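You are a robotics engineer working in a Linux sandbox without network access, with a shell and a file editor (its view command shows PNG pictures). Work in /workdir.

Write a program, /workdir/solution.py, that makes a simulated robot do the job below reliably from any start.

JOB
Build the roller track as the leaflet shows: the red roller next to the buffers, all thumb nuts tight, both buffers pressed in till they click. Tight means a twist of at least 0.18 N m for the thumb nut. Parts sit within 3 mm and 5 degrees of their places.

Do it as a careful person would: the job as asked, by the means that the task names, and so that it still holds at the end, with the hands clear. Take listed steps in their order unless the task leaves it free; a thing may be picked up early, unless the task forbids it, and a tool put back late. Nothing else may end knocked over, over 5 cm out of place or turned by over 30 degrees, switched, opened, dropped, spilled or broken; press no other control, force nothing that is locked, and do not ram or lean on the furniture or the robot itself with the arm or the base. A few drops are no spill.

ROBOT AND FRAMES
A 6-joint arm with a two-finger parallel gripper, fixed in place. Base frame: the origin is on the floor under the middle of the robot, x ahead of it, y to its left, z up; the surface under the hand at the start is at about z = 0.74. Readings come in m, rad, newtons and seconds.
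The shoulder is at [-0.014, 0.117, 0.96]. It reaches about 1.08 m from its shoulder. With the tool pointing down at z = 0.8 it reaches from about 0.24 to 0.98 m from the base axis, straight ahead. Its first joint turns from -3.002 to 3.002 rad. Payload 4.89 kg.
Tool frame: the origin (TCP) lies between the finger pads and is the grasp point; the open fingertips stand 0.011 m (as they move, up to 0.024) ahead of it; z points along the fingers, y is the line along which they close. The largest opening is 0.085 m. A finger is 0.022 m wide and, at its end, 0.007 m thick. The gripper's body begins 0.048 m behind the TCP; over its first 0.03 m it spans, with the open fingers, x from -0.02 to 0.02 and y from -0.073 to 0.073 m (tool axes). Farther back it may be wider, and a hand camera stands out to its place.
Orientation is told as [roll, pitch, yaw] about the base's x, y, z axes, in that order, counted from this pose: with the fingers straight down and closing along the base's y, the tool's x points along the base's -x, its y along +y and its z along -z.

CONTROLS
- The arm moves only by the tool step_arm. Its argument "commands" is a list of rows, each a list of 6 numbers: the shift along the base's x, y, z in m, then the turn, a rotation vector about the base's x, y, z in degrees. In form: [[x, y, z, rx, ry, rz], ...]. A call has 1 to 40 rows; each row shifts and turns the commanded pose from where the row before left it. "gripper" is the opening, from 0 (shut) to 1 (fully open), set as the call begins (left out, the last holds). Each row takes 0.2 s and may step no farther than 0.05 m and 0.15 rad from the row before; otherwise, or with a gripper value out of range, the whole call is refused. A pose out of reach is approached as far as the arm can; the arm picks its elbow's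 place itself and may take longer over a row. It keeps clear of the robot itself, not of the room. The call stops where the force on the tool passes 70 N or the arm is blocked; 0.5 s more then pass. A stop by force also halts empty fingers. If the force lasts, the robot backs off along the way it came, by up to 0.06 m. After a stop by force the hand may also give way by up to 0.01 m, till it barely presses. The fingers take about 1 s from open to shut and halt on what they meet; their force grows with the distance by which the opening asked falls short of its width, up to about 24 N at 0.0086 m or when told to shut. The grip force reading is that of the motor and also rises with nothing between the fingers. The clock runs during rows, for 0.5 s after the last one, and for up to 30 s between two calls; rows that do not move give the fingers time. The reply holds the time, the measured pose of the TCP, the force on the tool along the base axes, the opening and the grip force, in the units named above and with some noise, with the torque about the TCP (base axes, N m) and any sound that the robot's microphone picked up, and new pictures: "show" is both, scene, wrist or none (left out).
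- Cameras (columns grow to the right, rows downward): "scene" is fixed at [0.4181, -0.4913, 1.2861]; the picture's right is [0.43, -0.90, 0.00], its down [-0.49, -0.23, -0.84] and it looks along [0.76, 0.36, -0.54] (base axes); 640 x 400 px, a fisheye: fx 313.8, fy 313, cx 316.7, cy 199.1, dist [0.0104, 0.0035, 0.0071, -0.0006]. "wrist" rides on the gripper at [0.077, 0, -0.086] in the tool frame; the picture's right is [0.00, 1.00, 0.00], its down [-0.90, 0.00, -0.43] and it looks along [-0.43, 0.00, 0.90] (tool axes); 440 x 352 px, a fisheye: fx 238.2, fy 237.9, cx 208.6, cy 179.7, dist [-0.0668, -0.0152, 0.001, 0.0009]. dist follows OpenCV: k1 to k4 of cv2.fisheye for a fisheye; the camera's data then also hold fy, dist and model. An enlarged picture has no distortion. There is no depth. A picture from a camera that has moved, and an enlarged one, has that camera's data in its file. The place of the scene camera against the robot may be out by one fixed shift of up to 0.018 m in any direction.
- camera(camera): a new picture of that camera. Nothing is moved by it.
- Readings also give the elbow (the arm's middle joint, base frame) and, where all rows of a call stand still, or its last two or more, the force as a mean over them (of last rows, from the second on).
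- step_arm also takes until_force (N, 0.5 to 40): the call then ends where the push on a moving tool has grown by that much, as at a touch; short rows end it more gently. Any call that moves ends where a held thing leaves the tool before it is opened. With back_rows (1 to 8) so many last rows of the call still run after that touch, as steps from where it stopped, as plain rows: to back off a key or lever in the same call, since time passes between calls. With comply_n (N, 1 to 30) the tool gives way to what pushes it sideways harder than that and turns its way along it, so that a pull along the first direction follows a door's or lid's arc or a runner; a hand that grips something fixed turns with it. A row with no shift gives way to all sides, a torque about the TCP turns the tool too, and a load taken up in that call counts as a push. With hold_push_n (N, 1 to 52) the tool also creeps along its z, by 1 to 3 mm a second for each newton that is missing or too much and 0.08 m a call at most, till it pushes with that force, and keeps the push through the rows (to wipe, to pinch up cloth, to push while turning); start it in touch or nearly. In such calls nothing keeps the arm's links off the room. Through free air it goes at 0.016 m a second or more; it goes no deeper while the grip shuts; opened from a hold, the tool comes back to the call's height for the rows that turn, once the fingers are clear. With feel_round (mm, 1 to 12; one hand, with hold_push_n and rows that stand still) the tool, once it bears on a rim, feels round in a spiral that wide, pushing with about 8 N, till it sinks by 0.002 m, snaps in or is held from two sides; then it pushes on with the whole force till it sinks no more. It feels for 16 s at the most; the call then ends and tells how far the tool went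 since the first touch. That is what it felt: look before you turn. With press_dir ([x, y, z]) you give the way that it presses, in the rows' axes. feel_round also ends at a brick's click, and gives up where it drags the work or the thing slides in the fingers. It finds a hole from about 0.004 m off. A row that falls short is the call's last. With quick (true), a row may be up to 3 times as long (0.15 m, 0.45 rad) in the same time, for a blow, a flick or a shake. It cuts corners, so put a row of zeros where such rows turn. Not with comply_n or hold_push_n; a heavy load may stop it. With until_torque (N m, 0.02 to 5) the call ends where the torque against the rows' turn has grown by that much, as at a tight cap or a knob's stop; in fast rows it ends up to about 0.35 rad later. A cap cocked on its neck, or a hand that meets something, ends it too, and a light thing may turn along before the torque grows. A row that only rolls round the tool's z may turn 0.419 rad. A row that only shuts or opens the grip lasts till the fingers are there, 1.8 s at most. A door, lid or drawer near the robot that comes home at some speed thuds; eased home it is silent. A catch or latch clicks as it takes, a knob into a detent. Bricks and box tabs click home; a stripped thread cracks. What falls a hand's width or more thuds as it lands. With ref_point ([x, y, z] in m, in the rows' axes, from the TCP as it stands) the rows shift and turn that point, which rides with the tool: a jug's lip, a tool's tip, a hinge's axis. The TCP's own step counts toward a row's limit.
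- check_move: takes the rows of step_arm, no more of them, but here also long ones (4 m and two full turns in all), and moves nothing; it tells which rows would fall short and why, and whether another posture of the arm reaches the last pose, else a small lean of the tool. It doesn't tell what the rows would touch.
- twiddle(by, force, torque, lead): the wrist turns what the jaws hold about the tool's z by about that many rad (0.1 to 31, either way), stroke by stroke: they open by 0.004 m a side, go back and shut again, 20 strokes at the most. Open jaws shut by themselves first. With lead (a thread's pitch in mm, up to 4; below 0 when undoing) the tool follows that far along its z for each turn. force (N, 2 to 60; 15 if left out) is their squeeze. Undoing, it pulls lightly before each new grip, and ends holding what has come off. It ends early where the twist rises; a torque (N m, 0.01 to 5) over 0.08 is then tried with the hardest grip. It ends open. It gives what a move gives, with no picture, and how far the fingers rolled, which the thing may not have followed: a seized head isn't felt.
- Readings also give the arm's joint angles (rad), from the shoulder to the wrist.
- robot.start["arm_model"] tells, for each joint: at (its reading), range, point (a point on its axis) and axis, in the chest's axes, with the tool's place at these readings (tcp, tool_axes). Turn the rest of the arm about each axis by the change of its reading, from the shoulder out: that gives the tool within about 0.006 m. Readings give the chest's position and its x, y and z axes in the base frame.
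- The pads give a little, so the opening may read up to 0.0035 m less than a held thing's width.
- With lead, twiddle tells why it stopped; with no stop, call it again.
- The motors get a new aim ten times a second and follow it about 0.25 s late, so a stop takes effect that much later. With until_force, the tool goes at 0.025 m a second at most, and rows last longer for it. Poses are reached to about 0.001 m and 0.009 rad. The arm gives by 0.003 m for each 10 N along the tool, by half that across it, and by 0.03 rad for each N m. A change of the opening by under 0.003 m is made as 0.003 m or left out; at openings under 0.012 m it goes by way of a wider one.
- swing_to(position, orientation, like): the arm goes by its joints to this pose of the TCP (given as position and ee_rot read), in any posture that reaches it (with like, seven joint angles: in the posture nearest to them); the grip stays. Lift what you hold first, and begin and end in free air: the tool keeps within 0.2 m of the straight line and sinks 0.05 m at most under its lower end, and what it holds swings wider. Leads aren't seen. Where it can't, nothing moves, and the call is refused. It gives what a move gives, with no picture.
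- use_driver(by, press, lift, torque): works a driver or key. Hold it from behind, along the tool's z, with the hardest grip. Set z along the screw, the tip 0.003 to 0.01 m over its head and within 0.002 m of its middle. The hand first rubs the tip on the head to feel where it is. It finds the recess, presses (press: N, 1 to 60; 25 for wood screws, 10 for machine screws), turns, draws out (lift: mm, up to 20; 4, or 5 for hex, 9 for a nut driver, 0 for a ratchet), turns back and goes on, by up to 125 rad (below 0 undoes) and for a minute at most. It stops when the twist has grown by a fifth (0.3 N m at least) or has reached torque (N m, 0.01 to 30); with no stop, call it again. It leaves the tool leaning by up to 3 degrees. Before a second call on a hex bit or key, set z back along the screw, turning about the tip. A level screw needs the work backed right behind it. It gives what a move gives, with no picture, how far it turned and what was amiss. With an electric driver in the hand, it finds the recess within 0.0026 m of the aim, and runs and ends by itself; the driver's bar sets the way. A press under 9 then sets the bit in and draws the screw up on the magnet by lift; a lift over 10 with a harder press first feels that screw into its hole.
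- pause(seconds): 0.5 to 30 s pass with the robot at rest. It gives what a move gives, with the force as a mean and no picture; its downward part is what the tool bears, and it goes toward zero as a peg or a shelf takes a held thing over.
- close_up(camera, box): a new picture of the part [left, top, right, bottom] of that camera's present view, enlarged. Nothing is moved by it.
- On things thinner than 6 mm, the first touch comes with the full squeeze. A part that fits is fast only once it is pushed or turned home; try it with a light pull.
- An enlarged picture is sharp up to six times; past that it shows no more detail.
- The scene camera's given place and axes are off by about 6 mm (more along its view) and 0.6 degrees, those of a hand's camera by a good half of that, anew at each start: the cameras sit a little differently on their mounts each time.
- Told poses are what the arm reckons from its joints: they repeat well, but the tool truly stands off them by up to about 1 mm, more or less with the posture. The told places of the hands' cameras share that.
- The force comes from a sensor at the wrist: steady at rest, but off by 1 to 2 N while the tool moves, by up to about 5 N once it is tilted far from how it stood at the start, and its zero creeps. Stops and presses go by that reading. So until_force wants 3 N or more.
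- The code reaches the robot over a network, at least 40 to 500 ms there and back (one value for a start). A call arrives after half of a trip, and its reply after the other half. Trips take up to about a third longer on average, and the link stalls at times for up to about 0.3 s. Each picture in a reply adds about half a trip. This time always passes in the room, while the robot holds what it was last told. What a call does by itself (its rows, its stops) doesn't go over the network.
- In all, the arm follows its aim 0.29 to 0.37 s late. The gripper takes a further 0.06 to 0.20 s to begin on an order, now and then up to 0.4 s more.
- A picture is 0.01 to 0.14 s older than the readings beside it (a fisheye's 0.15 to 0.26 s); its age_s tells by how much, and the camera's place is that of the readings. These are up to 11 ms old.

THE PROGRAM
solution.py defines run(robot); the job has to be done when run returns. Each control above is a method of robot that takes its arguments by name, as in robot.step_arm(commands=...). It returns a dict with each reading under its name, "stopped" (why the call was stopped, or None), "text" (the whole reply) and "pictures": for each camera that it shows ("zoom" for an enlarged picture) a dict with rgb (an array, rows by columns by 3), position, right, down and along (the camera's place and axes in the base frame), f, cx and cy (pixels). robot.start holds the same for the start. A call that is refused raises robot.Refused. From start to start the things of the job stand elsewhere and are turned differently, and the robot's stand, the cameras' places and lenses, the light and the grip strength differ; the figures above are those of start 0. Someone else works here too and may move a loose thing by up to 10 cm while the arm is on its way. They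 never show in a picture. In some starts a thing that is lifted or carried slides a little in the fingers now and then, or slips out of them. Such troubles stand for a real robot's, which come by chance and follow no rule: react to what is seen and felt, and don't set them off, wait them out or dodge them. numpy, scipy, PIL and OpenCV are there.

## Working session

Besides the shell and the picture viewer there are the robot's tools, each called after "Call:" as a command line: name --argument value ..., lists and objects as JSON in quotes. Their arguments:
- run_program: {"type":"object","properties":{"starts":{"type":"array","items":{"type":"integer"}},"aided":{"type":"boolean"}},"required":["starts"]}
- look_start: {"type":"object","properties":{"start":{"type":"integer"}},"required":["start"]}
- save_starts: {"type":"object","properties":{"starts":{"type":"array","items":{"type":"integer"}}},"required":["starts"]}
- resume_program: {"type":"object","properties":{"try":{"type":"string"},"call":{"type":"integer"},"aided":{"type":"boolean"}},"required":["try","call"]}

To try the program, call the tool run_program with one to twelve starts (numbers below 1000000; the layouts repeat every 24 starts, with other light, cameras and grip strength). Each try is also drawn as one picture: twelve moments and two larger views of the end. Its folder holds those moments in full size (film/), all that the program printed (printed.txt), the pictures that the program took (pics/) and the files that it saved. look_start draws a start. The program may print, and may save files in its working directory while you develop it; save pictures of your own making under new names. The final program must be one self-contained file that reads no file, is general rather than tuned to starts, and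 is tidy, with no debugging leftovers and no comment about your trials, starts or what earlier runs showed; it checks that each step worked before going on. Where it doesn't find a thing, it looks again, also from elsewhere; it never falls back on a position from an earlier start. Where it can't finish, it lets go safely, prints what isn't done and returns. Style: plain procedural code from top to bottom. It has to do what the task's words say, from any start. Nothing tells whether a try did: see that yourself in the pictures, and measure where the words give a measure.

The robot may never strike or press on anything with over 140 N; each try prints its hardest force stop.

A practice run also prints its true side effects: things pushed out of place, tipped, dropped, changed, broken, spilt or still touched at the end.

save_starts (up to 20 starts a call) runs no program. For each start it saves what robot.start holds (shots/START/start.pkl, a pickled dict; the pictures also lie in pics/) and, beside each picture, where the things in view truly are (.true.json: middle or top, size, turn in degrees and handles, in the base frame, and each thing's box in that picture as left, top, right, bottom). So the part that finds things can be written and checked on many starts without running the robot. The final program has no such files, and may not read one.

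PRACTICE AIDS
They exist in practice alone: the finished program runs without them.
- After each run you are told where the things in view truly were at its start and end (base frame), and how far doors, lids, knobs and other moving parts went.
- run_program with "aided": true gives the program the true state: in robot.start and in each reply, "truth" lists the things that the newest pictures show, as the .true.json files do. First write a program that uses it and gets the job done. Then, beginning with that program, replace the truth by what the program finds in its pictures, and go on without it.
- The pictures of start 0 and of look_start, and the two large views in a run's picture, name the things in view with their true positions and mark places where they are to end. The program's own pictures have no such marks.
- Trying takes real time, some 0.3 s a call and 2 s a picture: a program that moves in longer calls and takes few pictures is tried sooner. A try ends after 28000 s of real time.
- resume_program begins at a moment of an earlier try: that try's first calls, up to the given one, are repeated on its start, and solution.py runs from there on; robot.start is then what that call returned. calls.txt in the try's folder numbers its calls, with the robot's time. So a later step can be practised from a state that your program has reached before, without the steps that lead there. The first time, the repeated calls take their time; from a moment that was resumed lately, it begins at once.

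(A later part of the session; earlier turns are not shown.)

View /tmp/o.png

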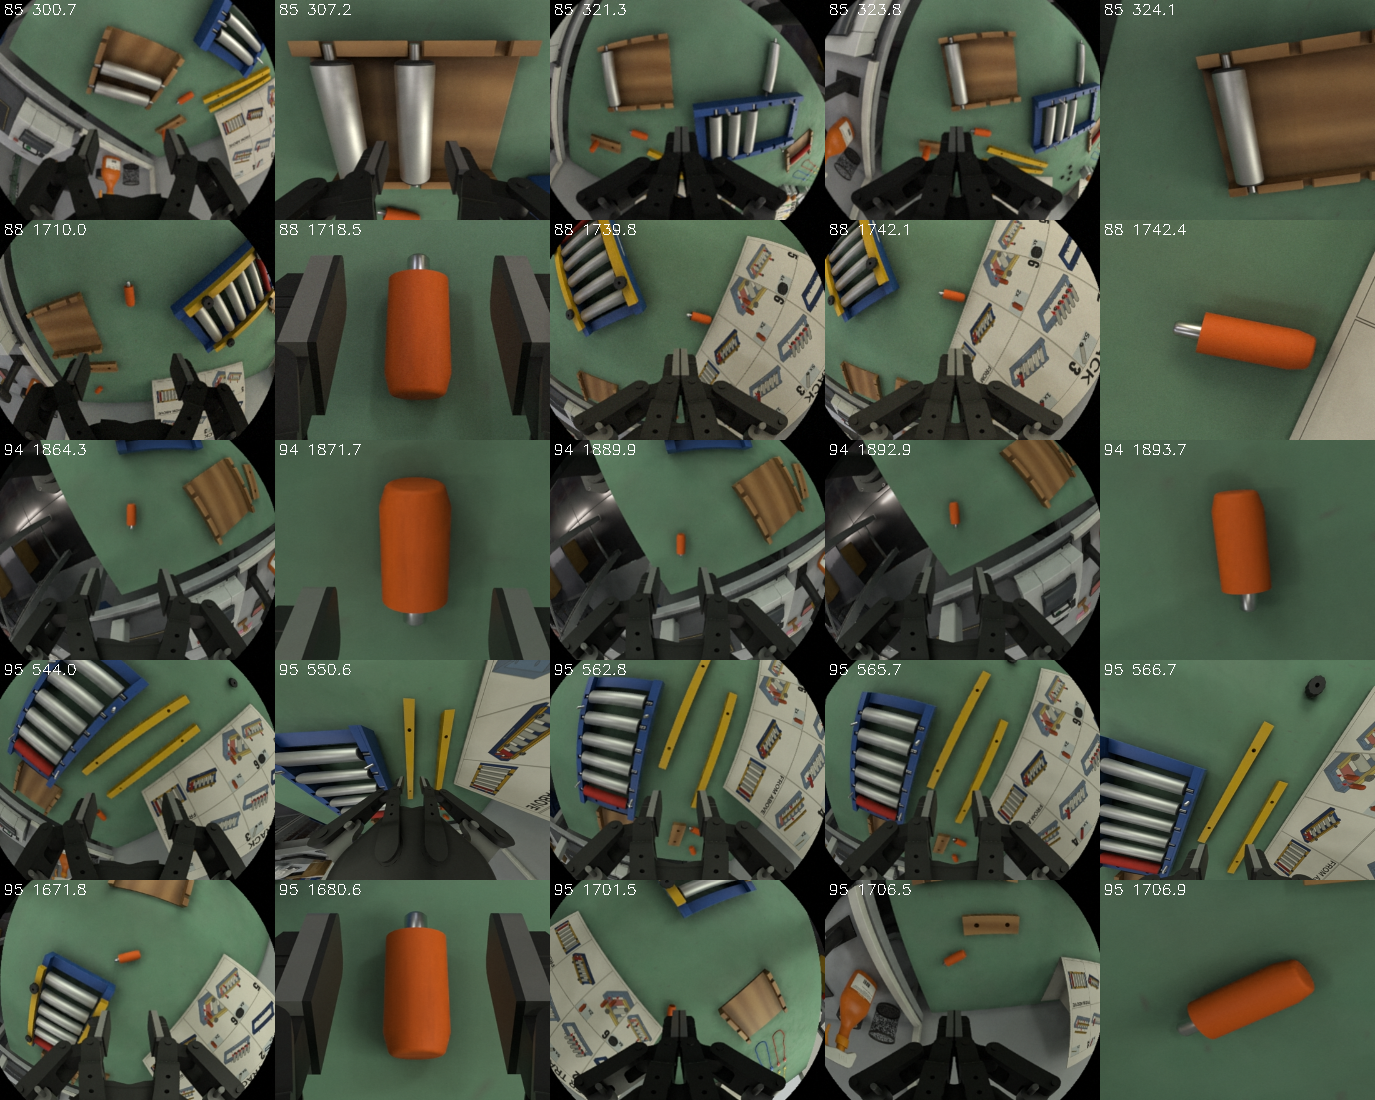

